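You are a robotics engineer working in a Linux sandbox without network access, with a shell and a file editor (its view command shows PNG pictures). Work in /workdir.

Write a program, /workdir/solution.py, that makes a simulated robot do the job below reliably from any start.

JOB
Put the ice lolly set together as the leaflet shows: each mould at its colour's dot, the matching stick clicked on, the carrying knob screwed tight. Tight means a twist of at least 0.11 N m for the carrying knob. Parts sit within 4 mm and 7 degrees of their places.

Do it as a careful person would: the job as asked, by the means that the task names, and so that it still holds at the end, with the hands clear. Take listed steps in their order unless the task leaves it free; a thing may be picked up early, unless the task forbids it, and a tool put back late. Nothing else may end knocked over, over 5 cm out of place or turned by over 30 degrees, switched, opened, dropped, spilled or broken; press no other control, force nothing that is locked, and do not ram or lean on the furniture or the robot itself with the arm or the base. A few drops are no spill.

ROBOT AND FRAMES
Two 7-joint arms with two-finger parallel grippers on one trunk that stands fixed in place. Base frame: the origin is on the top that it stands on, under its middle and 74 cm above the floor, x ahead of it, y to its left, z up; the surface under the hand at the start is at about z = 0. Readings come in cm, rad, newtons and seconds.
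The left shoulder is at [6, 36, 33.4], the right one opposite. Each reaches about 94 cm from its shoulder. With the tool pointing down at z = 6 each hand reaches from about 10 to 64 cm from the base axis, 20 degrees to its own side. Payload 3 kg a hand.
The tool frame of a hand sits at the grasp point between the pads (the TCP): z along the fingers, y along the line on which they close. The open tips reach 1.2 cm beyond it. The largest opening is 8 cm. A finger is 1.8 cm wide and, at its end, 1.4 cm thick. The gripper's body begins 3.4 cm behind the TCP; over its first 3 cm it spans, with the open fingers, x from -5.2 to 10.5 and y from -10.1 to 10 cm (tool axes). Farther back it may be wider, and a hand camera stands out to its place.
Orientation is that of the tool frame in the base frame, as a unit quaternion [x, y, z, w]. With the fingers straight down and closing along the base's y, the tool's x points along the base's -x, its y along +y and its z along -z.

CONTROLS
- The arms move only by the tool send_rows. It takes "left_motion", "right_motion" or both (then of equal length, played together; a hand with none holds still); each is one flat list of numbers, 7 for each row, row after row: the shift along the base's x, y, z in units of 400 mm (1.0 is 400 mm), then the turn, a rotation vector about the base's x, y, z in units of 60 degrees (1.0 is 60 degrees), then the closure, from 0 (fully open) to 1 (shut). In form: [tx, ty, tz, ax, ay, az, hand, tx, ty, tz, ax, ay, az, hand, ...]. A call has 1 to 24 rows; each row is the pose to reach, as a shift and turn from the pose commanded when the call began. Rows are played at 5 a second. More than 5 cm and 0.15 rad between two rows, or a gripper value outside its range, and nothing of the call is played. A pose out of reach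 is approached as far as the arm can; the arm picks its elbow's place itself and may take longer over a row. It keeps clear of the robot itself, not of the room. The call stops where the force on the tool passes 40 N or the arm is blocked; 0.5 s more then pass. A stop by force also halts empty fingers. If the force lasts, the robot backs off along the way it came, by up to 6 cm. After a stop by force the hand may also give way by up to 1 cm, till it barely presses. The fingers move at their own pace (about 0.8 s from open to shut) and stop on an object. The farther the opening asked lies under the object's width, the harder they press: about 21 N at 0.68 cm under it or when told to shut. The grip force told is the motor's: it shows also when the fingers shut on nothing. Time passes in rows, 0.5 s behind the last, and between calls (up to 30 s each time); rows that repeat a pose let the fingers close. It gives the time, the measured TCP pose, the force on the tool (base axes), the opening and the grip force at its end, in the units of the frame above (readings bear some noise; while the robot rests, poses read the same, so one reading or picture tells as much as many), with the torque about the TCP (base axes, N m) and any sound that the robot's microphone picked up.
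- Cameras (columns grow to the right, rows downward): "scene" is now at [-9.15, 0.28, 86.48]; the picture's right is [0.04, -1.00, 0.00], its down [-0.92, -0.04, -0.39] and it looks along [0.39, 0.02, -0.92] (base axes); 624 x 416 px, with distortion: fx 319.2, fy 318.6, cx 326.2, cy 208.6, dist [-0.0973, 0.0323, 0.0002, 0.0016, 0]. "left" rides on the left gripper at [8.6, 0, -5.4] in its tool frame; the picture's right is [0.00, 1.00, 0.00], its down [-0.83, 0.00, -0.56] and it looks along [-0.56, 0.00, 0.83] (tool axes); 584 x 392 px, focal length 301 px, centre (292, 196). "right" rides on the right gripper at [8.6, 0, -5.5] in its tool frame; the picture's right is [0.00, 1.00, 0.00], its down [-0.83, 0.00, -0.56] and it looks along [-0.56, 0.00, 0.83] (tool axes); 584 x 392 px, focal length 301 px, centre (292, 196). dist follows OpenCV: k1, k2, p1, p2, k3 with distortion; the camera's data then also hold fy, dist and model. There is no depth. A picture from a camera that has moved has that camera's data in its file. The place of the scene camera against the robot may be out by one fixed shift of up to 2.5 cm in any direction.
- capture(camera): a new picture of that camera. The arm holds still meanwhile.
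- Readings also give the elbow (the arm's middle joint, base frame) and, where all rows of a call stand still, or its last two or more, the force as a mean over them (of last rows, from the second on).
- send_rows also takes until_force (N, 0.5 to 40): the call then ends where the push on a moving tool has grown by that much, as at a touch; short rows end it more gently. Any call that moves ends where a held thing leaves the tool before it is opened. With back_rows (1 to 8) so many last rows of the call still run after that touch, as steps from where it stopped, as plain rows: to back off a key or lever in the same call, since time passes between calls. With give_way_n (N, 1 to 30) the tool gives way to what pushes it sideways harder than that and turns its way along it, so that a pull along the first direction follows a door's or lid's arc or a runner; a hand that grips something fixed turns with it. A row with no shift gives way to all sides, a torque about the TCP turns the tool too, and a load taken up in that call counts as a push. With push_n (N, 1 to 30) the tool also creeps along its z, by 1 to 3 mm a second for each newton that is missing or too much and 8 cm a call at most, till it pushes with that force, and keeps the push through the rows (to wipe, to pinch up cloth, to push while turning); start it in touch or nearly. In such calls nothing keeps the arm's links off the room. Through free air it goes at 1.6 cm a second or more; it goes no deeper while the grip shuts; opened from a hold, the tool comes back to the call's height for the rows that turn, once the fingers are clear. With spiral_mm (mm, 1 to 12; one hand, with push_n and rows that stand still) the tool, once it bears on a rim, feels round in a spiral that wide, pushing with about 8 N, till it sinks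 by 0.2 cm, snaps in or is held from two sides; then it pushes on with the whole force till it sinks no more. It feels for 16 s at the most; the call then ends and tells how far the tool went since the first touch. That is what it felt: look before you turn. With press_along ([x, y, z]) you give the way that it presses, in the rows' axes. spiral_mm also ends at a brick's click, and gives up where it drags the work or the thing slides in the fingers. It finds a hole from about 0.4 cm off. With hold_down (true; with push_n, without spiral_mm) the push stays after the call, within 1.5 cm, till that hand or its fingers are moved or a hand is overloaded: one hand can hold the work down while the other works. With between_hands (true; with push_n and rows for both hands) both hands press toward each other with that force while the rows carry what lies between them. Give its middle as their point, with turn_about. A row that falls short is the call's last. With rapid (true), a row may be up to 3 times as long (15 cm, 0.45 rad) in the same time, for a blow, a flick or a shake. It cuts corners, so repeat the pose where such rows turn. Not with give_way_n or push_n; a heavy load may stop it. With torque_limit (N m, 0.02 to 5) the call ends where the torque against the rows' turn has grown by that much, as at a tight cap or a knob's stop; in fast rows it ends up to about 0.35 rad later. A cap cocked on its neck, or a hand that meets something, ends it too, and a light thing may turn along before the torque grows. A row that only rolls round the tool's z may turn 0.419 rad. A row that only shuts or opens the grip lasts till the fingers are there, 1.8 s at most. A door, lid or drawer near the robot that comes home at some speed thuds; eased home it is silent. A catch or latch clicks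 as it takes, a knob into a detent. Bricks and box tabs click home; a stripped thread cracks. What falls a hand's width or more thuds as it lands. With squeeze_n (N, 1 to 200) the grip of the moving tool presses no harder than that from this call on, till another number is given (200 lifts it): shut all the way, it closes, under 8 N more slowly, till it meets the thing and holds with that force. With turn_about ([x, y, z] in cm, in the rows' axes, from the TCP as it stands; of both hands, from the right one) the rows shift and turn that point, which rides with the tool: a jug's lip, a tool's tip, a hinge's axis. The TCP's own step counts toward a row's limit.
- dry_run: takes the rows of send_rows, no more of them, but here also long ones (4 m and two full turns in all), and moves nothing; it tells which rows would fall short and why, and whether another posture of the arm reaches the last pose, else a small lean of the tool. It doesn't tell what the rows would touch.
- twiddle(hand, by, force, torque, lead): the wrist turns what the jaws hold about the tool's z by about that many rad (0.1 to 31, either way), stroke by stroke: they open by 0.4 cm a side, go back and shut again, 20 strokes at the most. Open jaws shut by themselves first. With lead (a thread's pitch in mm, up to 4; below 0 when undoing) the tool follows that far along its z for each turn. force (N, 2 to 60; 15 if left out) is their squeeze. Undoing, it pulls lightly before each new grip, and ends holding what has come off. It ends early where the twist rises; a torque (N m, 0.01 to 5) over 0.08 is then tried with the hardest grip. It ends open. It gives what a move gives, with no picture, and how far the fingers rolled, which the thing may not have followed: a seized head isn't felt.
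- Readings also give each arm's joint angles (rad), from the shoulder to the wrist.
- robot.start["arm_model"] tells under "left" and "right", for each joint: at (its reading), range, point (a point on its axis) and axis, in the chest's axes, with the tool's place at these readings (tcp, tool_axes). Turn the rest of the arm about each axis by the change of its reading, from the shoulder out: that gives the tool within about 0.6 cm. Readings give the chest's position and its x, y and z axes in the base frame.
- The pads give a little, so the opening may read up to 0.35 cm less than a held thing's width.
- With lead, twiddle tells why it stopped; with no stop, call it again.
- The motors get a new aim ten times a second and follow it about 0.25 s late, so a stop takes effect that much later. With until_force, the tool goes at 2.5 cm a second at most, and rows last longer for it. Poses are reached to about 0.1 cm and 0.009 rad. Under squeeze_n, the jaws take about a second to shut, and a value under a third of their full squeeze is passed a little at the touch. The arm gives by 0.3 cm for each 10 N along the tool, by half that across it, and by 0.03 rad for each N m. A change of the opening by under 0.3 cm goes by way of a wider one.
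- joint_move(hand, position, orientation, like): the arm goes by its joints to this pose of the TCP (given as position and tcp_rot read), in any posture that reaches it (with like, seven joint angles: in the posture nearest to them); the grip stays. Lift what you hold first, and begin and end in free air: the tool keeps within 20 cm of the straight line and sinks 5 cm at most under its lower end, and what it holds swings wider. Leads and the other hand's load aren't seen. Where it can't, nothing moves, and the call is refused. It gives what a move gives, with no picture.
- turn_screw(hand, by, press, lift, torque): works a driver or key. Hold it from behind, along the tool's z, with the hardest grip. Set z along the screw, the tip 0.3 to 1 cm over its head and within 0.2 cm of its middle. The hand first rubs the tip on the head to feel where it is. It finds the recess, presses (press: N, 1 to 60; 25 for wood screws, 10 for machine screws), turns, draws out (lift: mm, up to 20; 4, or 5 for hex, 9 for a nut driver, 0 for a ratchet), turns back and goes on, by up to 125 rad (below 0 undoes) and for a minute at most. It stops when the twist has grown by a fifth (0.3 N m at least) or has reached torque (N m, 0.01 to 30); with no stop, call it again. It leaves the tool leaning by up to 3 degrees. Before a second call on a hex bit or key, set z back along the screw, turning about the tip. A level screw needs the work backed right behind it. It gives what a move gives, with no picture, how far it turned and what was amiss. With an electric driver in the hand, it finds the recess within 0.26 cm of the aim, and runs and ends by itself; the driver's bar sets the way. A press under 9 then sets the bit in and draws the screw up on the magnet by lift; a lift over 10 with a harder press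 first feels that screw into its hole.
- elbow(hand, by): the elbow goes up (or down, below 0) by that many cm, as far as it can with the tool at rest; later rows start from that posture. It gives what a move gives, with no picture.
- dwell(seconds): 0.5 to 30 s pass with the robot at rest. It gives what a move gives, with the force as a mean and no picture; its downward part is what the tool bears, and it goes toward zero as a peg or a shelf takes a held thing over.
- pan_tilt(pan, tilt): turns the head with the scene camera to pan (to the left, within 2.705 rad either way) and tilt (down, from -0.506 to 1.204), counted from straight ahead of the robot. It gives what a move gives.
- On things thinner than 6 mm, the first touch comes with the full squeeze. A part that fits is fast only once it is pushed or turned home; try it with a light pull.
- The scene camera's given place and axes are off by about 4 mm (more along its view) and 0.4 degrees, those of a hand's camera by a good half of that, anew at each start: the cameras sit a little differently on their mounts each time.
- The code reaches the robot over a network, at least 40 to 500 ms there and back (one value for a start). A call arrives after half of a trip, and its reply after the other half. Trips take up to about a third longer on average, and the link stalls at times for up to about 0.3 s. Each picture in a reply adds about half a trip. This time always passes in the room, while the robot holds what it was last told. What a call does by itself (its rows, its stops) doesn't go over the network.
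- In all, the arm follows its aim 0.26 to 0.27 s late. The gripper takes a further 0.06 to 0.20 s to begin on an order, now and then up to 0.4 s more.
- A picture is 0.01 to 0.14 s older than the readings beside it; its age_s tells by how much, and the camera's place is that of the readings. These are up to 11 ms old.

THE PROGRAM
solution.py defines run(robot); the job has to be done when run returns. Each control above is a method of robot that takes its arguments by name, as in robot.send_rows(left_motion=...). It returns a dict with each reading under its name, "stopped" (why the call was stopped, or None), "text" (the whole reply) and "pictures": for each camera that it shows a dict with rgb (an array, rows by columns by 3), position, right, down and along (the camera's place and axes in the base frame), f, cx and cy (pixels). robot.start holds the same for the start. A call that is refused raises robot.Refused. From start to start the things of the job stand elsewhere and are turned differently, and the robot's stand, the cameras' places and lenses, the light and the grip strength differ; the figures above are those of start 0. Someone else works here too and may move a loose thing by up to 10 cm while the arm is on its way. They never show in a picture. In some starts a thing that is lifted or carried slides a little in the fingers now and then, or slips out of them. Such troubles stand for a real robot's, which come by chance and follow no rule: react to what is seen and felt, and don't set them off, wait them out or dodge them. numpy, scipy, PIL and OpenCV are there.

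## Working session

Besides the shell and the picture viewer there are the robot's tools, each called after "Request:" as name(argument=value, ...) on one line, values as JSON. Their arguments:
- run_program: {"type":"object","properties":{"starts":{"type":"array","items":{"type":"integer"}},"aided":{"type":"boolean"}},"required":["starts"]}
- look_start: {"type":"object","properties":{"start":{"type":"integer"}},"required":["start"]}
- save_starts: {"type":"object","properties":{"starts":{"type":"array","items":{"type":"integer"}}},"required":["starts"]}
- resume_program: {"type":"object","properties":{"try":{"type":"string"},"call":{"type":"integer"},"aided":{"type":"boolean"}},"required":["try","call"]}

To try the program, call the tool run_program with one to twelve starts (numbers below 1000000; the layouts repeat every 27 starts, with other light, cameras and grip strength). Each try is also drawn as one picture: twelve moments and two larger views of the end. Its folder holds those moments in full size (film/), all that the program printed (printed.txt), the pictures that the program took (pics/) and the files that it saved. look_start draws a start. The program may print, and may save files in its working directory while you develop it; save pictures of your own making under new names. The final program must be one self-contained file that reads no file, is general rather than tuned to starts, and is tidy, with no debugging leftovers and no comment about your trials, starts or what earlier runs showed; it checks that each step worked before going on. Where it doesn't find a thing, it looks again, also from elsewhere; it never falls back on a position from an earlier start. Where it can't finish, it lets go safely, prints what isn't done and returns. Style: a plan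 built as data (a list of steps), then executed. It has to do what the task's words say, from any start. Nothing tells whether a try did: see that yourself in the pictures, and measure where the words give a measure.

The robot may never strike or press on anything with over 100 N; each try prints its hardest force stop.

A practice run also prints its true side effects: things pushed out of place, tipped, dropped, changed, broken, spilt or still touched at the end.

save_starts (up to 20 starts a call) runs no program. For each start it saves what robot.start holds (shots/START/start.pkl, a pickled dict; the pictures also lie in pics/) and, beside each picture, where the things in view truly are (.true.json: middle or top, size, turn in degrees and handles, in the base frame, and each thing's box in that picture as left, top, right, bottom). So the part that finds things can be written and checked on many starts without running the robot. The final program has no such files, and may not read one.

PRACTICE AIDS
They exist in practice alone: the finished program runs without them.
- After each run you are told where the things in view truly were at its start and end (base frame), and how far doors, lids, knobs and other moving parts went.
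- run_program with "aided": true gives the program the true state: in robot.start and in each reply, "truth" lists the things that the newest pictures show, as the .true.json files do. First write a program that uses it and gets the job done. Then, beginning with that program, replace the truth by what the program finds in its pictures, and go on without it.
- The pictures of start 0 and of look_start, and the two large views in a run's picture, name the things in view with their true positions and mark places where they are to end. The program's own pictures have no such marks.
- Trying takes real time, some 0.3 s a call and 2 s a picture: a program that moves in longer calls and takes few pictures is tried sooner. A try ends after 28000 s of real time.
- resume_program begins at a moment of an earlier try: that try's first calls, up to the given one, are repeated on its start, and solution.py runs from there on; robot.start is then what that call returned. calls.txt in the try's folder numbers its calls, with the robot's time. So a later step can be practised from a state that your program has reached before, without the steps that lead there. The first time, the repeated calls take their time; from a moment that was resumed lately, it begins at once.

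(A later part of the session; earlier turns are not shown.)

```bash
cd /workdir && cat src/00_head.py src/10_geometry.py src/20_arm.py src/30_space.py
```

```text
"""Puts the ice lolly set together: six moulds, six sticks and the carrying knob."""

import contextlib
import functools
import itertools
from collections import namedtuple

import cv2
import numpy as np
from scipy import ndimage
from scipy.sparse.csgraph import dijkstra
from scipy.spatial.transform import Rotation
# ----------------------------------------------------------------------------
# Poses and solids.  Lengths are in cm; a pose is a 4 x 4 matrix, and most
# functions take whole stacks of them.
# ----------------------------------------------------------------------------

EX, EY, EZ = np.eye(3)


def unit(v):
    v = np.asarray(v, float)
    return v / np.maximum(np.linalg.norm(v, axis=-1, keepdims=True), 1e-9)


def length(v):
    return np.linalg.norm(v, axis=-1)


def pose(rotation=np.eye(3), position=(0, 0, 0)):
    shape = np.broadcast_shapes(np.shape(rotation)[:-2], np.shape(position)[:-1])
    T = np.zeros(shape + (4, 4))
    T[..., :3, :3], T[..., :3, 3], T[..., 3, 3] = rotation, position, 1
    return T


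def shift(*position):
    return pose(position=position if len(position) == 3 else position[0])


def turn(axis, angle):
    """The turn about coordinate axis 0, 1 or 2."""
    i, j = (axis + 1) % 3, (axis + 2) % 3
    T = np.zeros(np.shape(angle) + (4, 4))
    T[..., axis, axis] = T[..., 3, 3] = 1
    T[..., i, i] = T[..., j, j] = np.cos(angle)
    T[..., j, i] = np.sin(angle)
    T[..., i, j] = -T[..., j, i]
    return T


def flat_pose(x, y, yaw, z=0.0):
    return shift(np.stack(np.broadcast_arrays(x, y, z), -1)) @ turn(2, yaw)


def inverse(T):
    back = np.swapaxes(T[..., :3, :3], -1, -2)
    return pose(back, -(back @ T[..., :3, 3:])[..., 0])


def apply(T, points):
    """Points (n, 3) moved by poses (..., 4, 4) give (..., n, 3)."""
    return np.asarray(points, float) @ np.swapaxes(T[..., :3, :3], -1, -2) + T[..., None, :3, 3]


def rotation_of(vector):
    vector = np.asarray(vector, float)
    return Rotation.from_rotvec(vector.reshape(-1, 3)).as_matrix().reshape(vector.shape + (3,))


def difference(A, B):
    """Shift and rotation vector, in the outer frame, that lead from A to B."""
    R = B[..., :3, :3] @ np.swapaxes(A[..., :3, :3], -1, -2)
    spin = Rotation.from_matrix(R.reshape(-1, 3, 3)).as_rotvec().reshape(R.shape[:-1])
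    return np.concatenate([B[..., :3, 3] - A[..., :3, 3], spin], -1)


def nudged(T, step):
    """The opposite of difference: T shifted and turned about its own origin."""
    step = np.asarray(step, float)
    return pose(rotation_of(step[..., 3:]) @ T[..., :3, :3], T[..., :3, 3] + step[..., :3])


def apart(A, B):
    """Distance and angle between two poses."""
    step = difference(A, B)
    return length(step[..., :3]), length(step[..., 3:])


def frame_along(z, x_hint):
    z = unit(z)
    y = unit(np.cross(z, np.asarray(x_hint) + [1e-4, 2e-4, 3e-4]))
    return pose(np.stack([np.cross(y, z), y, z], -1))


def sphere_points(count):
    k = np.arange(count) + 0.5
    z, angle = 1 - 2 * k / count, k * np.pi * (3 - 5 ** 0.5)
    return np.stack([np.sqrt(1 - z * z) * np.cos(angle), np.sqrt(1 - z * z) * np.sin(angle), z], -1)


CORNERS = np.array(list(itertools.product((-1, 1), repeat=3)), float)


class Boxes:
    """A set of boxes: poses (..., n, 4, 4) and half sizes (n, 3)."""

    def __init__(self, T=np.zeros((0, 4, 4)), half=np.zeros((0, 3))):
        self.T, self.half = T, half

    @staticmethod
    def spanning(*spans):
        """From (x0, x1, y0, y1, z0, z1) for each box."""
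        spans = np.array(spans, float).reshape(-1, 3, 2)
        return Boxes(shift(spans.mean(-1)), np.abs(spans[..., 1] - spans[..., 0]) / 2)

    def __len__(self):
        return len(self.half)

    def __add__(self, other):
        return Boxes(np.concatenate([self.T, other.T]), np.concatenate([self.half, other.half]))

    def __getitem__(self, which):
        return Boxes(self.T[which], self.half[which])

    def at(self, T):
        return Boxes(T[..., None, :, :] @ self.T, self.half)

    def grown(self, by):
        return Boxes(self.T, self.half + by)

    def corners(self):
        return apply(self.T, CORNERS * self.half[:, None])

    def local(self, points):
        """Points (..., 3) in the frame of every box: (..., n, 3)."""
        back = inverse(self.T)
        flat = points.reshape(-1, 3) @ back[:, :3, :3].reshape(-1, 3).T + back[:, :3, 3].ravel()
        return flat.reshape(points.shape[:-1] + (len(self), 3))

    def distances(self, points):
        """Signed distance of points (..., 3) to every box: (..., n)."""
        d = np.abs(self.local(points)) - self.half
        deepest = np.maximum(np.maximum(d[..., 0], d[..., 1]), d[..., 2])
        np.maximum(d, 0, out=d)
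        return np.sqrt(np.einsum("...i,...i", d, d)) + np.minimum(deepest, 0)

    def near(self, point, reach):
        return self[self.distances(np.asarray(point, float)) < reach]

    def hides(self, eye, points):
        """Whether a box lies on the line of sight to each point."""
        start = self.local(eye)
        ray = self.local(points) - start + 1e-9
        a, b = (-self.half - start) / ray, (self.half - start) / ray
        enter, leave = np.minimum(a, b).max(-1), np.maximum(a, b).min(-1)
        return ((enter < leave) & (enter < 1) & (leave > 0)).any(-1)

    def gap(self, moving, enough=3.0):
        """Lower bound of the distance to each of a stack of box sets; below 0 they overlap."""
        if not len(self) or not len(moving):
            return np.full(moving.T.shape[:-3], 99.0)
        gaps = self.distances(moving.T[..., :3, 3]) - length(moving.half)[:, None]
        close = np.nonzero(gaps < enough)
        M = inverse(self.T)[close[-1]] @ moving.T[close[:-1]]
        a, b = self.half[close[-1]], moving.half[close[-2]]
        R, t = M[:, :3, :3], M[:, :3, 3]
        size = np.abs(R)
        best = np.maximum(np.abs(t) - a - np.einsum("nij,nj->ni", size, b),
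                          np.abs(np.einsum("nij,ni->nj", R, t)) - b - np.einsum("nij,ni->nj", size, a))
        one, two = [1, 2, 0], [2, 0, 1]
        across = (np.abs(t[:, two, None] * R[:, one] - t[:, one, None] * R[:, two])
                  - a[:, one, None] * size[:, two] - a[:, two, None] * size[:, one]
                  - b[:, None, one] * size[:, :, two] - b[:, None, two] * size[:, :, one])
        sine = np.sqrt(np.maximum(1 - R * R, 1e-9))
        across = np.where(sine > 0.05, across / sine, -99)
        gaps[close] = np.maximum(np.maximum(best.max(-1), across.max((-1, -2))), gaps[close])
        return gaps.min((-1, -2))


def joined(sets):
    return sum(sets, Boxes())


def column(radius, low, high, count=4):
    """Boxes that together make an upright prism with twice that many sides."""
    half = radius * np.tan(np.pi / 2 / count)
    side = Boxes.spanning((-radius, radius, -half, half, low, high))
    return joined(side.at(turn(2, k * np.pi / count)) for k in range(count))
# ----------------------------------------------------------------------------
# The arms: kinematics and shape.
# ----------------------------------------------------------------------------

HANDS = ("left", "right")
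WIDEST = 8.0

# From each joint to the next, with the arm stretched upward; the last ends at the TCP.
LINKS = np.array([[0, 0, 0], [0, 0, 0], [0, 0, 0], [8.25, 0, 31.6], [-8.25, 0, 38.4],
                  [0, 0, 0], [-8.8, 0, 20.7]])

# Balls that fill the right arm (link, x, y, z, radius); the left is its mirror image.
ARM_BALLS = np.array([
    [0, 0, 0, -29, 6.8], [0, 0, 0, -23, 6.4], [0, 0, 0, -17, 6.0], [0, 0, -1.5, -11, 6.0],
    [0, 0, -5, -5.5, 5.8], [0, 0, -7.3, 0, 5.9], [0, 0, 0, 0, 6.0], [0, 0, 7.3, 0, 5.9],
    [1, 0, 5, 5.5, 5.8], [1, 0, 1.5, 11, 6.0], [1, 0, 0, 17, 6.0],
    [2, 0, 0, 22, 5.9], [2, 3, -2.5, 26.5, 5.7],
    [3, 0, -5.8, 0, 5.6], [3, 0, 0, 0, 5.6], [3, 0, 5.8, 0, 5.6], [3, -5, 2.5, 5, 5.6],
    [3, -8.25, 0, 10, 5.8], [4, 0, 0, -23, 5.6],
    [4, 0, 4.5, -18.5, 4.6], [4, 0, 7.5, -14, 3.8], [4, 0, 8.5, -10, 3.9], [4, 0, 8.8, -5.5, 4.2],
    [4, 0, 8.2, 0, 5.1], [4, 0, 3, 0, 5.0], [5, 0, 0, 0, 4.8], [5, -4.5, 0, 0, 4.7],
    [5, -8.8, 0, -5, 4.5], [5, -8.8, 0, 0, 4.6], [5, -8.8, 0, 4, 4.6]])
BALL_LINK = ARM_BALLS[:, 0].astype(int)
BALL_RADIUS = ARM_BALLS[:, 4]
ROOT_BALLS, INNER_BALLS = slice(0, 10), slice(0, 23)
MOVING_BALLS, FAR_BALLS = slice(4, None), slice(22, None)

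GRIPPER_BODY = Boxes.spanning(
    (-2.05, 2.05, -10.2, 10.2, -11.6, -3.4), (-5.2, -2, -1.6, 1.6, -7.9, -4.1),
    (7.4, 11.2, -1.4, 1.4, -8.2, -4.5), (2, 8, -0.7, 0.7, -9.9, -6.8),
    (-3.2, 3.2, -2.6, 2.6, -11, -9.2), (-4.4, 4.4, -2.4, 2.4, -16, -10.8),
    (-3.5, 3.5, -3.8, 3.8, -16, -10.8), (-2.2, 2.2, -9.2, 9.2, -15, -11.2))
SHUT_GRIPPER = GRIPPER_BODY + Boxes.spanning(*[
    (-width, width, side * inner, side * outer, low, high) for side in (-1, 1)
    for width, inner, outer, low, high in ((0.9, 0, 1.45, -0.9, 1.2), (1.0, 0.8, 2.1, -2.0, -0.9),
                                           (1.05, 0.8, 2.7, -3.4, -2.0))])
FINGER_SIDES = np.outer([0] * len(GRIPPER_BODY) + [-1] * 3 + [1] * 3, EY)


def gripper(opening):
    return Boxes(shift(np.multiply.outer(opening, FINGER_SIDES / 2)) @ SHUT_GRIPPER.T, SHUT_GRIPPER.half)


def backed(tool, by):
    """The tool drawn back along its fingers."""
    return tool @ shift(0, 0, -by)


def raised(T, by):
    return shift(0, 0, by) @ T


FOOT = Boxes.spanning((-15.5, 3, -9.8, 9.8, 0, 2), (-15.5, 0, -7.5, 7.5, 0, 12), (0, 7.3, -5.5, 5.5, 0, 3))
FARTHEST_BACK = -0.95


class Arm:
    """Geometry of one arm.  Joint values are as the robot reads them.

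    The robot does not let the gripper's body into the guarded space around either arm's foot.
    """

    def __init__(self, model, chest):
        self.shoulder = np.array(model["point"][0]) + chest
        self.mirror = np.sign(model["axis"][0][2])
        self.signs = np.where(np.arange(7) % 2, 1, self.mirror)
        self.low, self.high = np.array(model["range"]).T
        self.ball_places = ARM_BALLS[:, 1:4] * [1, self.mirror, 1]
        self.low[1] = FARTHEST_BACK
        self.foot = FOOT.at(shift(self.shoulder * [1, 1, 0]))
        self.guarded = joined((FOOT.grown(2.0) + column(10, 0, 15.3, 6)).at(shift(self.shoulder * [1, side, 0]))
                              for side in (1, -1))

    def frames(self, q):
        angles = np.asarray(q) * self.signs
        T, frames = shift(self.shoulder), []
        for i in range(7):
            step = turn(1 if i % 2 else 2, angles[..., i])
            step[..., :3, 3] = LINKS[i]
            T = T @ step
            frames.append(T)
        return np.stack(frames, -3)

    def tool(self, q):
        return self.frames(q)[..., 6, :, :]

    def balls(self, frames):
        F = frames[..., BALL_LINK, :3, :]
        return np.einsum("...ij,...j->...i", F[..., :3], self.ball_places) + F[..., 3]

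    def slack(self, q):
        """How far the joints are from their ends, and the elbow from folding or stretching."""
        ends = np.minimum(q - self.low, self.high - q).min(-1)
        folded = self.high[3] - q[..., 3] - 0.1 * np.sin(q[..., 4]) ** 2
        return np.minimum(ends, np.minimum(folded, q[..., 3] - 0.62))

    def postures(self, tools, margin=0.1):
        """Joint values that reach each pose, one for every few degrees of the last joint.

        Returns the postures and the number of the pose that each belongs to.
        """
        rolls = np.arange(self.low[6] + margin, self.high[6] - margin, 0.11) * self.mirror
        index, q7 = (a.ravel() for a in np.meshgrid(np.arange(len(tools)), rolls, indexing="ij"))
        R6 = tools[index, :3, :3] @ turn(2, -q7)[:, :3, :3]
        wrist = tools[index, :3, 3] - R6 @ LINKS[6] - self.shoulder
        upper, fore = length(LINKS[3]), length(LINKS[4])
        cosine = (length(wrist) ** 2 - upper ** 2 - fore ** 2) / (2 * upper * fore)
        q4 = np.arccos(np.clip(cosine, -1, 1)) + np.arccos(LINKS[3] @ LINKS[4] / (upper * fore))
        in_forearm = turn(1, -q4)[:, :3, :3] @ LINKS[3] + LINKS[4]
        in_hand = np.einsum("nji,nj->ni", R6, wrist)
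        ratio = in_forearm[:, 2] / np.hypot(in_hand[:, 0], in_hand[:, 2])
        keep = (cosine < 1) & (q4 < self.high[3]) & (np.abs(ratio) < 1)
        index, q7, q4, R6, in_forearm, in_hand, ratio = (
            a[keep] for a in (index, q7, q4, R6, in_forearm, in_hand, ratio))
        found = []
        for bend in (1, -1):
            q6 = bend * np.arccos(ratio) - np.arctan2(in_hand[:, 0], in_hand[:, 2])
            ahead = np.cos(q6) * in_hand[:, 0] + np.sin(q6) * in_hand[:, 2]
            q5 = np.arctan2(0, in_forearm[:, 0]) - np.arctan2(in_hand[:, 1], ahead)
            R3 = R6 @ (turn(1, -q6) @ turn(2, -q5) @ turn(1, -q4))[:, :3, :3]
            for s in (1, -1):
                found.append(np.stack([np.arctan2(s * R3[:, 1, 2], s * R3[:, 0, 2]),
                                       s * np.arccos(np.clip(R3[:, 2, 2], -1, 1)),
                                       np.arctan2(s * R3[:, 2, 1], -s * R3[:, 2, 0]),
                                       q4, q5, q6, q7], -1))
        q = (np.concatenate(found) * self.signs - self.low) % (2 * np.pi) + self.low
        keep = (self.slack(q) > margin) & (np.abs(q[:, [0, 2]]).max(-1) < 2.2)
        return q[keep], np.tile(index, 4)[keep]

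    def follow(self, q, goal, rounds=5):
        """The postures nearest to q that reach the goals, and whether they do."""
        q = np.array(q, float)
        weight = np.array([1, 1, 1, 30, 30, 30.0])
        for _ in range(rounds):
            F = self.frames(q)
            axes = np.where((np.arange(7) % 2)[:, None], F[..., :3, 1], F[..., :3, 2]) * self.signs[:, None]
            J = np.concatenate([np.cross(axes, F[..., 6:, :3, 3] - F[..., :3, 3]), axes], -1) * weight
            error = difference(F[..., 6, :, :], goal) * weight
            step = (J @ np.linalg.solve(np.swapaxes(J, -1, -2) @ J + 0.5 * np.eye(6), error[..., None]))[..., 0]
            q += step * np.minimum(1, 0.5 / (np.abs(step).max(-1, keepdims=True) + 1e-9))
        distance, angle = apart(self.tool(q), goal)
        return q, (distance < 0.1) & (angle < 0.01)

    def awkwardness(self, q):
        """Low for an upright elbow, a plain wrist and joints far from their ends."""
        return (0.25 * q[..., 2] ** 2 + 0.06 * q[..., 4] ** 2
                + 6 * np.maximum(0.25 - self.slack(q), 0) + 0.5 * np.maximum(0.2 - np.abs(q[..., 5]), 0))
# ----------------------------------------------------------------------------
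# Finding a way.
# ----------------------------------------------------------------------------

TRAVEL_MARGIN = 2.0
ELBOW_PLAY = 1.0


class Space:
    """What one arm, with the boxes that its tool carries, has to keep clear of."""

    def __init__(self, arm, carried, solids, balls=np.zeros((0, 3))):
        self.arm, self.carried, self.solids, self.balls = arm, carried, solids, balls

    def clearance(self, q):
        """The least distance for each posture; distances to the arm itself count double."""
        frames = self.arm.frames(q)
        tool, balls = frames[:, 6], self.arm.balls(frames)
        moving, radius = balls[:, MOVING_BALLS], BALL_RADIUS[MOVING_BALLS, None]
        own = [self.arm.foot.gap(self.carried.at(tool)), self.arm.guarded.gap(GRIPPER_BODY.at(tool), 1.0),
               length(balls[:, FAR_BALLS, None] - balls[:, None, ROOT_BALLS])
               - BALL_RADIUS[FAR_BALLS, None] - BALL_RADIUS[ROOT_BALLS],
               self.carried.distances(apply(inverse(tool), balls[:, INNER_BALLS]))
               - BALL_RADIUS[INNER_BALLS, None]]
        gaps = [self.solids.distances(moving) - radius - ELBOW_PLAY,
                self.solids.gap(self.carried.at(tool))] + [2 * gap for gap in own]
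        if len(self.balls):
            others = BALL_RADIUS[:len(self.balls)]
            gaps += [length(moving[:, :, None] - self.balls) - radius - others - ELBOW_PLAY,
                     self.carried.distances(apply(inverse(tool), self.balls)) - others[:, None]]
        return np.min([gap.reshape(len(q), -1).min(1) for gap in gaps], 0)

    def between(self, a, b):
        """Postures on the straight way from a to b, about 2 cm apart."""
        tools = self.arm.frames(np.linspace(a, b, 5))
        distance, angle = apart(tools[:-1], tools[1:])
        return np.linspace(a, b, 3 + int((distance + 11 * angle).sum(0).max() / 2))

    def retreats(self, q):
        """Postures like q with the tool lifted or drawn back."""
        tool = self.arm.tool(q)
        goals = [raised(backed(tool, back), up) for up, back in ((0, 5), (6, 0), (0, 12), (14, 0), (26, 0))]
        return self.arm.follow(np.tile(q, (len(goals), 1)), np.array(goals), rounds=4)[0]

    def route(self, start, goal, dice, margin, barred):
        """Postures to go through, each on a straight way from the one before, or None.

        It keeps that margin where it can, and keeps away from the barred postures.
        """
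        ends = np.array([start, goal])
        at_ends, end_tools = self.clearance(ends), self.arm.tool(ends)

        def free(q, growth):
            distance, angle = apart(self.arm.tool(q)[:, None], end_tools)
            needed = (at_ends - 0.15 + growth * (distance + 5 * angle)).min(1)
            near_barred = [np.abs(q - other).max(1) < min(0.35, 0.7 * np.abs(other - ends).max(1).min())
                           for other in barred]
            return ((self.clearance(q) > np.minimum(needed, margin))
                    & (self.arm.slack(q) > min(0.05, self.arm.slack(ends).min() - 0.02))
                    & ~np.any(near_barred, 0))

        if free(self.between(start, goal), 0.2).all():
            return [goal]
        ups = np.concatenate([self.retreats(q) for q in (start, goal, ends.mean(0))])
        for count, spread, growth in ((0, 0, 0.2), (60, 0.3, 0.1), (200, 0.6, 0.05), (300, 1.0, 0.0)):
            a, b = (ups[dice.integers(len(ups), size=count)] for _ in range(2))
            nodes = np.concatenate([ups, a + (b - a) * dice.random((count, 1))
                                    + spread * dice.normal(size=(count, 7))])
            nodes = np.concatenate([ends, nodes[free(nodes, growth)][:90]])
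            way = self.shortest(nodes, lambda q: free(q, growth).all())
            if way is not None:
                return way
        return None

    def shortest(self, nodes, passes, tries=150):
        """The shortest way from the first node to the second; only promising legs are tested."""
        cost = np.abs(nodes[:, None] - nodes).max(-1) + 0.3 * length(nodes[:, None] - nodes) + 0.7
        passed = set()
        for _ in range(tries):
            before = dijkstra(cost, indices=0, return_predecessors=True)[1]
            if before[1] < 0:
                return None
            way = [1]
            while way[0]:
                way.insert(0, before[way[0]])
            for i, j in zip(way, way[1:]):
                if (i, j) not in passed and not passes(self.between(nodes[i], nodes[j])):
                    cost[i, j] = cost[j, i] = np.inf
                    break
                passed.add((i, j))
            else:
                return list(nodes[way[1:]])
        return None

    def legs(self, a, b):
        """The straight way from a to b, cut into legs on which the tool strays little."""
        path = self.arm.tool(np.linspace(a, b, 15))[:, :3, 3]
        stray = length(path - np.linspace(path[0], path[-1], 15)).max()
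        sink = min(path[0, 2], path[-1, 2]) - path[:, 2].min()
        if stray < 15 and sink < 3:
            return [b]
        return self.legs(a, (a + b) / 2) + self.legs((a + b) / 2, b)

    def reach(self, paths):
        """For each path of tool poses: the best posture to end it in, and what that costs."""
        best, costs = np.zeros((len(paths), 7)), np.full(len(paths), np.inf)
        if not len(paths):
            return best, costs
        q, index = self.arm.postures(paths[:, 0])
        order = np.lexsort((self.arm.awkwardness(q), index))
        rank = np.arange(len(order)) - np.searchsorted(index[order], index[order])
        chosen = order[np.isin(rank, (0, 2, 5, 9, 14, 21))]
        q, index, cost = q[chosen], index[chosen], np.zeros(len(chosen))
        for step in range(paths.shape[1]):
            if len(q):
                q, reached = self.arm.follow(q, paths[index, step], rounds=4 if step else 0)
                gap = self.clearance(q)
                cost = np.maximum(cost, self.arm.awkwardness(q) + 0.5 * np.maximum(2 - gap, 0))
                good = reached & (gap > 0.3) & (self.arm.slack(q) > 0.07)
                q, index, cost = q[good], index[good], cost[good]
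        order = np.argsort(-cost)
        best[index[order]], costs[index[order]] = q[order], cost[order]
        return best, costs

    def cheapest(self, q, cost):
        """The number of the cheapest posture with room around it, or None."""
        order = np.argsort(cost)[:3000]
        for first in range(0, len(order), 150):
            free = self.clearance(q[order[first:first + 150]]) > TRAVEL_MARGIN
            if free.any():
                return order[first + free.argmax()]
        return None
```

```bash
cd /workdir && cat src/40_things.py src/45_vision.py
```

```text
# ----------------------------------------------------------------------------
# The things of the job.  Each has its z along its upright axis and its x along
# its longer side.
# ----------------------------------------------------------------------------

def rounded(width, depth, radius, z):
    """The outline of a rectangle with round corners."""
    angle = np.pi / 2 * (np.arange(4)[:, None] + np.linspace(0, 1, 4))
    corner = np.array([[1, 1], [-1, 1], [-1, -1], [1, -1]]) * [width / 2 - radius, depth / 2 - radius]
    xy = corner[:, None] + radius * np.stack([np.cos(angle), np.sin(angle)], -1)
    return np.column_stack([xy.reshape(-1, 2), np.full(16, z)])


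def slab(width, depth, radius, low, high):
    return np.concatenate([rounded(width, depth, radius, z) for z in (low, high)])


def ring(radius, z, count=12):
    angle = 2 * np.pi * np.arange(count) / count
    return np.column_stack([radius * np.cos(angle), radius * np.sin(angle), np.full(count, z)])


def rod(radius, low, high):
    return np.concatenate([ring(radius, low), ring(radius, high)])


def tongue(width, thickness, root, tip):
    """A flat bar along z with a round end."""
    angle, out = np.linspace(0, np.pi, 7), np.sign(tip - root) * width / 2
    side = [(width / 2 * np.cos(a), tip - out + out * np.sin(a)) for a in angle]
    side += [(-width / 2, root), (width / 2, root)]
    return np.array([(x, y, z) for x, z in side for y in (-thickness / 2, thickness / 2)])


class Shape:
    """Convex pieces, each given by its corners, and boxes that enclose them.

    The heights are those of its middle where it stands upright: on the table or in a holder.
    A hole is the outline of an opening that faces up.
    """

    def __init__(self, *pieces, boxes=None, heights=(), is_round=False, is_hole=False):
        self.pieces, self.heights, self.is_round, self.is_hole = pieces, heights, is_round, is_hole
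        self.points = np.concatenate(pieces)
        self.boxes = boxes or Boxes.spanning(*[np.stack([p.min(0), p.max(0)], -1) for p in pieces])


COLOURS = ("red", "orange", "yellow", "green", "blue", "purple")

MOULD = Shape(np.concatenate([rounded(3.95, 1.95, 0.45, -4.0), rounded(4.6, 2.6, 0.5, 4.0)]),
              boxes=Boxes.spanning((-2.3, 2.3, -1.3, 1.3, 0, 4), (-2.12, 2.12, -1.12, 1.12, -4, 0)),
              heights=(4.0, 4.5, 6.2))
MOUTH = Shape(rounded(4.28, 2.3, 0.42, 4.0), is_hole=True)
STICK = Shape(tongue(1.2, 0.3, 0.3, -4.7), slab(3.8, 1.8, 0.3, 0.3, 0.9),
              slab(5.4, 3.2, 0.8, 0.9, 1.3), tongue(2.2, 1.2, 1.3, 4.7), heights=(4.7, 5.9, 7.6))
KNOB = Shape(rod(0.75, -5.15, -3.55), rod(0.6, -3.55, 3.45), rod(1.57, 3.45, 5.15),
             heights=(5.15, 5.65, 7.35), is_round=True)
TOPS = {MOULD: MOUTH, STICK: STICK, KNOB: Shape(KNOB.pieces[-1])}

RACK_TOP, STUD_TOP, STAND_TOP, BLOCK_TOP = 5.14, 6.3, 6.8, 2.2
RACK = Shape(slab(22.6, 13.6, 0, 0, RACK_TOP), slab(0.7, 0.7, 0, RACK_TOP, STUD_TOP))
RACK_SLOTS = {colour: np.array([7.2 * (k % 3 - 1), 3.4 if k < 3 else -3.4, 0]) for k, colour in enumerate(COLOURS)}
RACK_DOTS = {colour: np.array([x, np.sign(y) * 5.75, RACK_TOP]) for colour, (x, y, _) in RACK_SLOTS.items()}
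DOTS = {colour: Shape(ring(0.755, 0, 24) + dot) for colour, dot in RACK_DOTS.items()}

# The drying stand is a bridge: a plate on two walls.
STAND = Shape(slab(25, 17, 0, 0, STAND_TOP),
              boxes=Boxes.spanning((-12.5, 12.5, -8.5, 8.5, 6.1, STAND_TOP),
                                   (-12.5, -11.8, -8.5, 8.5, 0, 6.1), (11.8, 12.5, -8.5, 8.5, 0, 6.1)))
STAND_SLOTS = np.array([(x, y, 5.9) for x in (-7.8, 0, 7.8) for y in (-4, 4)])

# The leaflet stands like a tent; its printed side faces its -y.
LEAFLET_FOOT, LEAFLET_TOP = np.array([0, -9.65, 0]), np.array([0, 3.75, 26.5])
LEAFLET = Shape(
    np.array([edge + [x, 0, 0] for edge in (LEAFLET_FOOT, LEAFLET_TOP) for x in (-21, 21)]),
    boxes=(Boxes.spanning((-21, 21, 0, 0.6, 0, 29.7)).at(shift(LEAFLET_FOOT) @ turn(0, -0.468))
           + Boxes.spanning((-21, 21, -4, 9.65, 0, 9), (-21, 21, 0, 8, 9, 19), (-21, 21, 3, 6, 19, 26.5))))


class Thing:
    """Something on the table.  Its pose is None while it is in a hand or its place is not known."""

    def __init__(self, name, shape, colour="white"):
        self.name, self.shape, self.colour = name, shape, colour
        self.pose = None

    def solids(self):
        return Boxes() if self.pose is None else self.shape.boxes.at(self.pose)


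class Part(Thing):
    """A thing that belongs on the rack, at seat in the rack's frame."""

    def __init__(self, name, shape, colour, seat):
        super().__init__(name, shape, colour)
        self.seat, self.is_set = seat, False
        self.match, self.views, self.failed_grips = 0.0, [], []

    def forget(self):
        self.pose, self.match, self.views, self.is_set = None, 0.0, [], False

    def top(self):
        """The outline that shows best while it stands in a holder."""
        return [(TOPS[self.shape], self.colour)]

    def outlines(self):
        return [(shape, self.colour) for shape in ((MOULD, MOUTH) if self.shape is MOULD else (self.shape,))]
# ----------------------------------------------------------------------------
# Pictures, and fitting shapes to them.
# ----------------------------------------------------------------------------

# Hue, its tolerance (degrees) and the saturation from which a colour counts.
HUES = {"red": (0, 11, 0.36), "orange": (24, 11, 0.57), "yellow": (50, 13, 0.55),
        "green": (128, 28, 0.26), "blue": (220, 18, 0.37), "purple": (266, 24, 0.22)}
WOOD_TINT = np.array([1.11, 1.0, 0.80])

PICTURE_DOWN = np.array([-0.8264, 0, -0.5631])
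CAMERA_MOUNT = pose(np.stack([EY, PICTURE_DOWN, np.cross(EY, PICTURE_DOWN)], -1), (8.56, 0, -5.47))
MOUNT_SPREAD = np.array([0.13, 0.13, 0.27, 0.003, 0.003, 0.003])


def ramp(value, zero, one):
    return np.clip((value - zero) / (one - zero), 0, 1)


class Lens:
    """What has been learnt about one camera: how it sits on its mount, and its colour cast."""

    def __init__(self):
        self.offset = np.eye(4)
        self.gains = np.ones(3, np.float32)

    def balance(self, views):
        wood = np.concatenate([view.rgb[view.map("wood") > 0.5][::20] for view in views])
        if len(wood) > 100:
            self.gains = np.clip(WOOD_TINT / np.median((wood + 1) / (wood[:, 1:2] + 1), 0), 0.85, 1.15).astype(np.float32)
        for view in views:
            view.maps.clear()


class View:
    """A picture, with the parts of the robot that may be in it.

    The picture's own data and the tool's reading both tell where the camera is; they are averaged.
    """

    def __init__(self, picture, tool, lens, robot):
        self.rgb = np.asarray(picture["rgb"], np.float32)
        self.given = pose(np.array([picture[k] for k in ("right", "down", "along")]).T, picture["position"])
        gap = difference(self.given, tool @ CAMERA_MOUNT)
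        if length(gap[:3]) < 0.3:
            self.given = nudged(self.given, gap / 2)
        self.focus, self.centre = picture["f"], np.array([picture["cx"], picture["cy"]]) - 0.5
        self.lens, self.robot = lens, robot[robot.distances(self.given[:3, 3]) > 1.0]
        self.maps = {}

    def pose(self):
        return self.given @ self.lens.offset

    def eye(self):
        return self.pose()[:3, 3]

    def project(self, points):
        """Pixel of each point, and its depth."""
        camera = self.pose()
        local = (points - camera[:3, 3]) @ camera[:3, :3]
        return self.centre + self.focus * local[..., :2] / np.maximum(local[..., 2:], 0.1), local[..., 2]

    def on_plane(self, pixels, z):
        camera = self.pose()
        rays = np.column_stack([(pixels - self.centre) / self.focus, np.ones(len(pixels))]) @ camera[:3, :3].T
        return camera[:3, 3] + rays * ((z - camera[2, 3]) / np.minimum(rays[:, 2], -1e-3))[:, None]

    def frames(self, pixels, border=3):
        return ((pixels > border) & (pixels < np.array(self.rgb.shape[1::-1]) - 1 - border)).all(-1)

    def shows(self, points, solids=Boxes()):
        pixels, depth = self.project(points)
        shown = self.frames(pixels) & (depth > 1)
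        shown[shown] = ~(self.robot + solids).hides(self.eye(), points[shown])
        return shown

    def unmasked(self):
        """1 where the robot is not in the picture."""
        if "unmasked" not in self.maps:
            mask = np.ones(self.rgb.shape[:2], np.float32)
            for pixels, depth in zip(*self.project(self.robot.corners())):
                if (depth > 1.5).sum() > 3:
                    cv2.fillConvexPoly(mask, cv2.convexHull(pixels[depth > 1.5].astype(np.int32)), 0)
            self.maps["unmasked"] = mask
        return self.maps["unmasked"]

    def covered(self, solids):
        """1 where something stands before the table's top."""
        rows, columns = np.mgrid[2:self.rgb.shape[0]:4, 2:self.rgb.shape[1]:4]
        hidden = solids.hides(self.eye(), self.on_plane(np.column_stack([columns.ravel(), rows.ravel()]), 0.1))
        return cv2.resize(cv2.dilate(np.float32(hidden.reshape(rows.shape)), np.ones((3, 3))), self.rgb.shape[1::-1])

    def specks(self, colour):
        """Like map, without the patches that are too large for a part."""
        if (colour, "specks") not in self.maps:
            sure = self.map(colour)
            size = int(6.5 * self.focus / max(self.eye()[2] - 9, 12) / 4) | 1
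            large = cv2.morphologyEx(cv2.resize(sure, None, fx=0.25, fy=0.25, interpolation=cv2.INTER_AREA),
                                     cv2.MORPH_OPEN, cv2.getStructuringElement(cv2.MORPH_ELLIPSE, (size, size)))
            large = cv2.resize(cv2.dilate(large, np.ones((3, 3))), sure.shape[::-1])
            self.maps[colour, "specks"] = sure * ramp(large, 0.6, 0.2)
        return self.maps[colour, "specks"]

    def map(self, colour):
        """From 0 to 1 for each pixel: how surely it has that colour ("any" is any of the six)."""
        if "hsv" not in self.maps:
            self.maps["hsv"] = cv2.cvtColor(cv2.GaussianBlur(self.rgb, (0, 0), 0.5) * self.lens.gains,
                                            cv2.COLOR_RGB2HSV)
        if colour not in self.maps:
            hue, saturation, value = cv2.split(self.maps["hsv"])
            saturation = saturation * value / (value + 3)
            warmth = saturation * np.cos(np.radians(hue - 38))
            if colour in HUES:
                middle, tolerance, least = HUES[colour]
                off = np.abs((hue - middle + 180) % 360 - 180)
                sure = ramp(off, tolerance + 4, tolerance - 3) * ramp(saturation, least - 0.08, least + 0.08)
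            elif colour == "wood":
                sure = ramp(warmth, 0.13, 0.22) * ramp(saturation, 0.6, 0.5) * ramp(np.abs(hue - 39), 22, 15)
            elif colour == "paper":
                sure = ramp(saturation, 0.23, 0.13) * ramp(value, 40, 60)
            elif colour == "white":
                sure = ramp(warmth, 0.14, 0.04) * ramp(saturation, 0.36, 0.28) * ramp(value, 45, 70)
            else:
                sure = np.max([self.map(other) for other in COLOURS], 0)
            self.maps[colour] = sure.astype(np.float32)
        return self.maps[colour]


def sample(image, pixels):
    flat = np.float32(pixels).reshape(-1, 2)
    padded = np.resize(flat, (len(flat) // 512 + 1, 512, 2))
    values = cv2.remap(image, padded, None, cv2.INTER_LINEAR, borderMode=cv2.BORDER_REPLICATE)
    return values.reshape((-1,) + image.shape[2:])[:len(flat)].reshape(pixels.shape[:-1] + image.shape[2:])


def silhouette(view, shape, T):
    """Points of a shape that lie on its outline in a picture, with the outward direction there."""
    hulls = []
    for piece in shape.pieces:
        pixels, depth = view.project(apply(T, piece))
        if depth.min() > 1:
            order = cv2.convexHull(np.float32(pixels), returnPoints=False).ravel()
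            edge = pixels[np.roll(order, -1)] - pixels[order]
            hulls.append((piece[order], pixels[order], unit(edge[:, ::-1] * [1, -1]), length(edge)))
    spacing = max(2.0, sum(hull[3].sum() for hull in hulls) / 150)
    points, normals = [np.zeros((0, 3))], [np.zeros((0, 2))]
    for corners, pixels, outward, sides in hulls:
        ends = np.cumsum(sides)
        along = np.arange(spacing / 2, ends[-1], spacing)
        side = np.searchsorted(ends, along)
        share = (1 - (ends[side] - along) / sides[side])[:, None]
        at = corners[side] * (1 - share) + np.roll(corners, -1, 0)[side] * share
        beside = view.project(apply(T, at))[0] + 1.5 * outward[side]
        free = np.full(len(at), not shape.is_hole or unit(view.eye() - T[:3, 3]) @ T[:3, 2] > 0.4)
        for _, others, their_outward, _ in hulls:
            if others is not pixels:
                free &= (beside @ their_outward.T - (others * their_outward).sum(1)).max(1) > 0.5
        points.append(at[free])
        normals.append(outward[side][free])
    return np.concatenate(points), np.concatenate(normals)


class Edges:
    """Where the outline of a shape really runs in one picture, looked for near where it should."""

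    def __init__(self, view, shape, colour, T, solids, reach):
        points, normals = silhouette(view, shape, T)
        places = apply(T, points)
        pixels, depth = view.project(places)
        across = (normals @ view.pose()[:3, :2].T) * depth[:, None] / view.focus
        lifted = places + 0.3 * unit(view.eye() - places)
        shown = view.shows(lifted + 2 * across, solids) & view.shows(lifted - across, solids)
        self.view, self.points, self.normals = view, points[shown], normals[shown]
        self.pixels, self.weights, self.contrast = pixels[shown], np.zeros(0), np.zeros(0)
        if shown.any():
            scale = 2 * view.focus / np.median(depth)
            self.trace(colour, shape.is_hole, int(np.clip(reach * scale, 4, 50)), int(np.clip(0.4 * scale, 6, 24)))

    def trace(self, colour, is_hole, half, gloss):
        """Searches half steps of half a pixel to each side.  Gloss may pale so many steps of a rim."""
        steps = np.arange(-half - gloss, half + gloss + 1) / 2
        lines = self.pixels[:, None] + steps[:, None] * self.normals[:, None]
        sure, rgb = sample(self.view.map(colour), lines), np.sqrt(sample(self.view.rgb, lines) + 8)

        def moved(values, by):
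            return values[..., gloss + by:values.shape[-1] - gloss + by]

        inside = np.max([moved(sure, -by) * (1 if by < 6 else 0.8) for by in range(2, gloss + 1, 2)], 0)
        if is_hole:
            light = np.log(rgb ** 2 @ [0.3, 0.59, 0.11])
            step = np.maximum(inside, moved(sure, 3)) * ramp(moved(light, 2) - moved(light, -3), 0, 0.25)
            slope = np.maximum(moved(light, 1) - moved(light, -1), 0)
        else:
            step = np.maximum(inside - (moved(sure, 4) + moved(sure, 6)) / 2, 0)
            change = moved(rgb.transpose(2, 0, 1), 1) - moved(rgb.transpose(2, 0, 1), -1)
            slope = np.linalg.norm(change - 0.6 * change.mean(0), axis=0)
        steps = moved(steps, 0)
        fit = np.sqrt(step) * slope * np.exp(-0.5 * (steps / (0.45 * half)) ** 2)
        rows, best = np.arange(len(fit)), fit.argmax(1)
        window = np.clip(best[:, None] + np.arange(-3, 4), 0, 2 * half)
        peak = slope[rows[:, None], window]
        peak = np.maximum(peak - 0.5 * peak.max(1, keepdims=True), 0) + 1e-9
        offset = (peak * steps[window]).sum(1) / peak.sum(1)
        self.pixels = self.pixels + offset[:, None] * self.normals
        self.weights, self.contrast = step[rows, best], step[:, half]

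    def misses(self, T):
        """By how many pixels the outline misses each edge."""
        return ((self.view.project(apply(T, self.points))[0] - self.pixels) * self.normals).sum(-1)


def settle(misses, weights, spread, prior, softness):
    """One robust step for parameters that are zero now; prior is where they are expected."""
    steps = np.vstack([np.zeros(len(spread)), 1e-4 * np.eye(len(spread))])
    values = misses(steps)
    now, slopes = values[0], (values[1:] - values[0]).T / 1e-4
    step = np.zeros(len(spread))
    for _ in range(3):
        trust = 0.5 * weights / (1 + ((now + slopes @ step) / softness) ** 2) / softness ** 2
        information = slopes.T @ (trust[:, None] * slopes) + np.diag(spread ** -2.0)
        step = np.linalg.solve(information, prior / spread ** 2 - slopes.T @ (trust * now))
    return step


ANY_POSE = np.array([3, 3, 3, 0.6, 0.6, 0.6])
UPRIGHT = np.array([3, 3, 1, 0.004, 0.004, 0.6])
ON_TABLE = np.array([3, 3, 1e-3, 1e-4, 1e-4, 0.3])


def fit(views, outlines, T, solids, spread=ANY_POSE, reaches=(1.0, 0.7, 0.5, 0.3, 0.2, 0.15), frame=np.eye(4)):
    """The pose near T at which coloured outlines match the pictures best, and those edges.

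    The pose may vary by about spread, in shifts and turns along the axes of frame.
    """
    expected, axes = T, np.kron(np.eye(2), frame[:3, :3])
    edges = []
    for reach in reaches:
        edges = [Edges(view, shape, colour, T, solids, reach) for view in views for shape, colour in outlines]
        edges = [found for found in edges if len(found.points)]
        if not edges:
            break
        step = settle(lambda steps: np.hstack([found.misses(nudged(T, steps @ axes.T)) for found in edges]),
                      np.concatenate([found.weights for found in edges]), spread,
                      difference(T, expected) @ axes, max(0.6, 4 * reach))
        T = nudged(T, axes @ step)
    return T, edges


def match(edges):
    """From 0 to 1: how much of an outline is really there.  A few points alone count for little."""
    contrast = np.concatenate([np.zeros(0)] + [found.contrast for found in edges])
    return contrast.sum() / (len(contrast) + 25)
```

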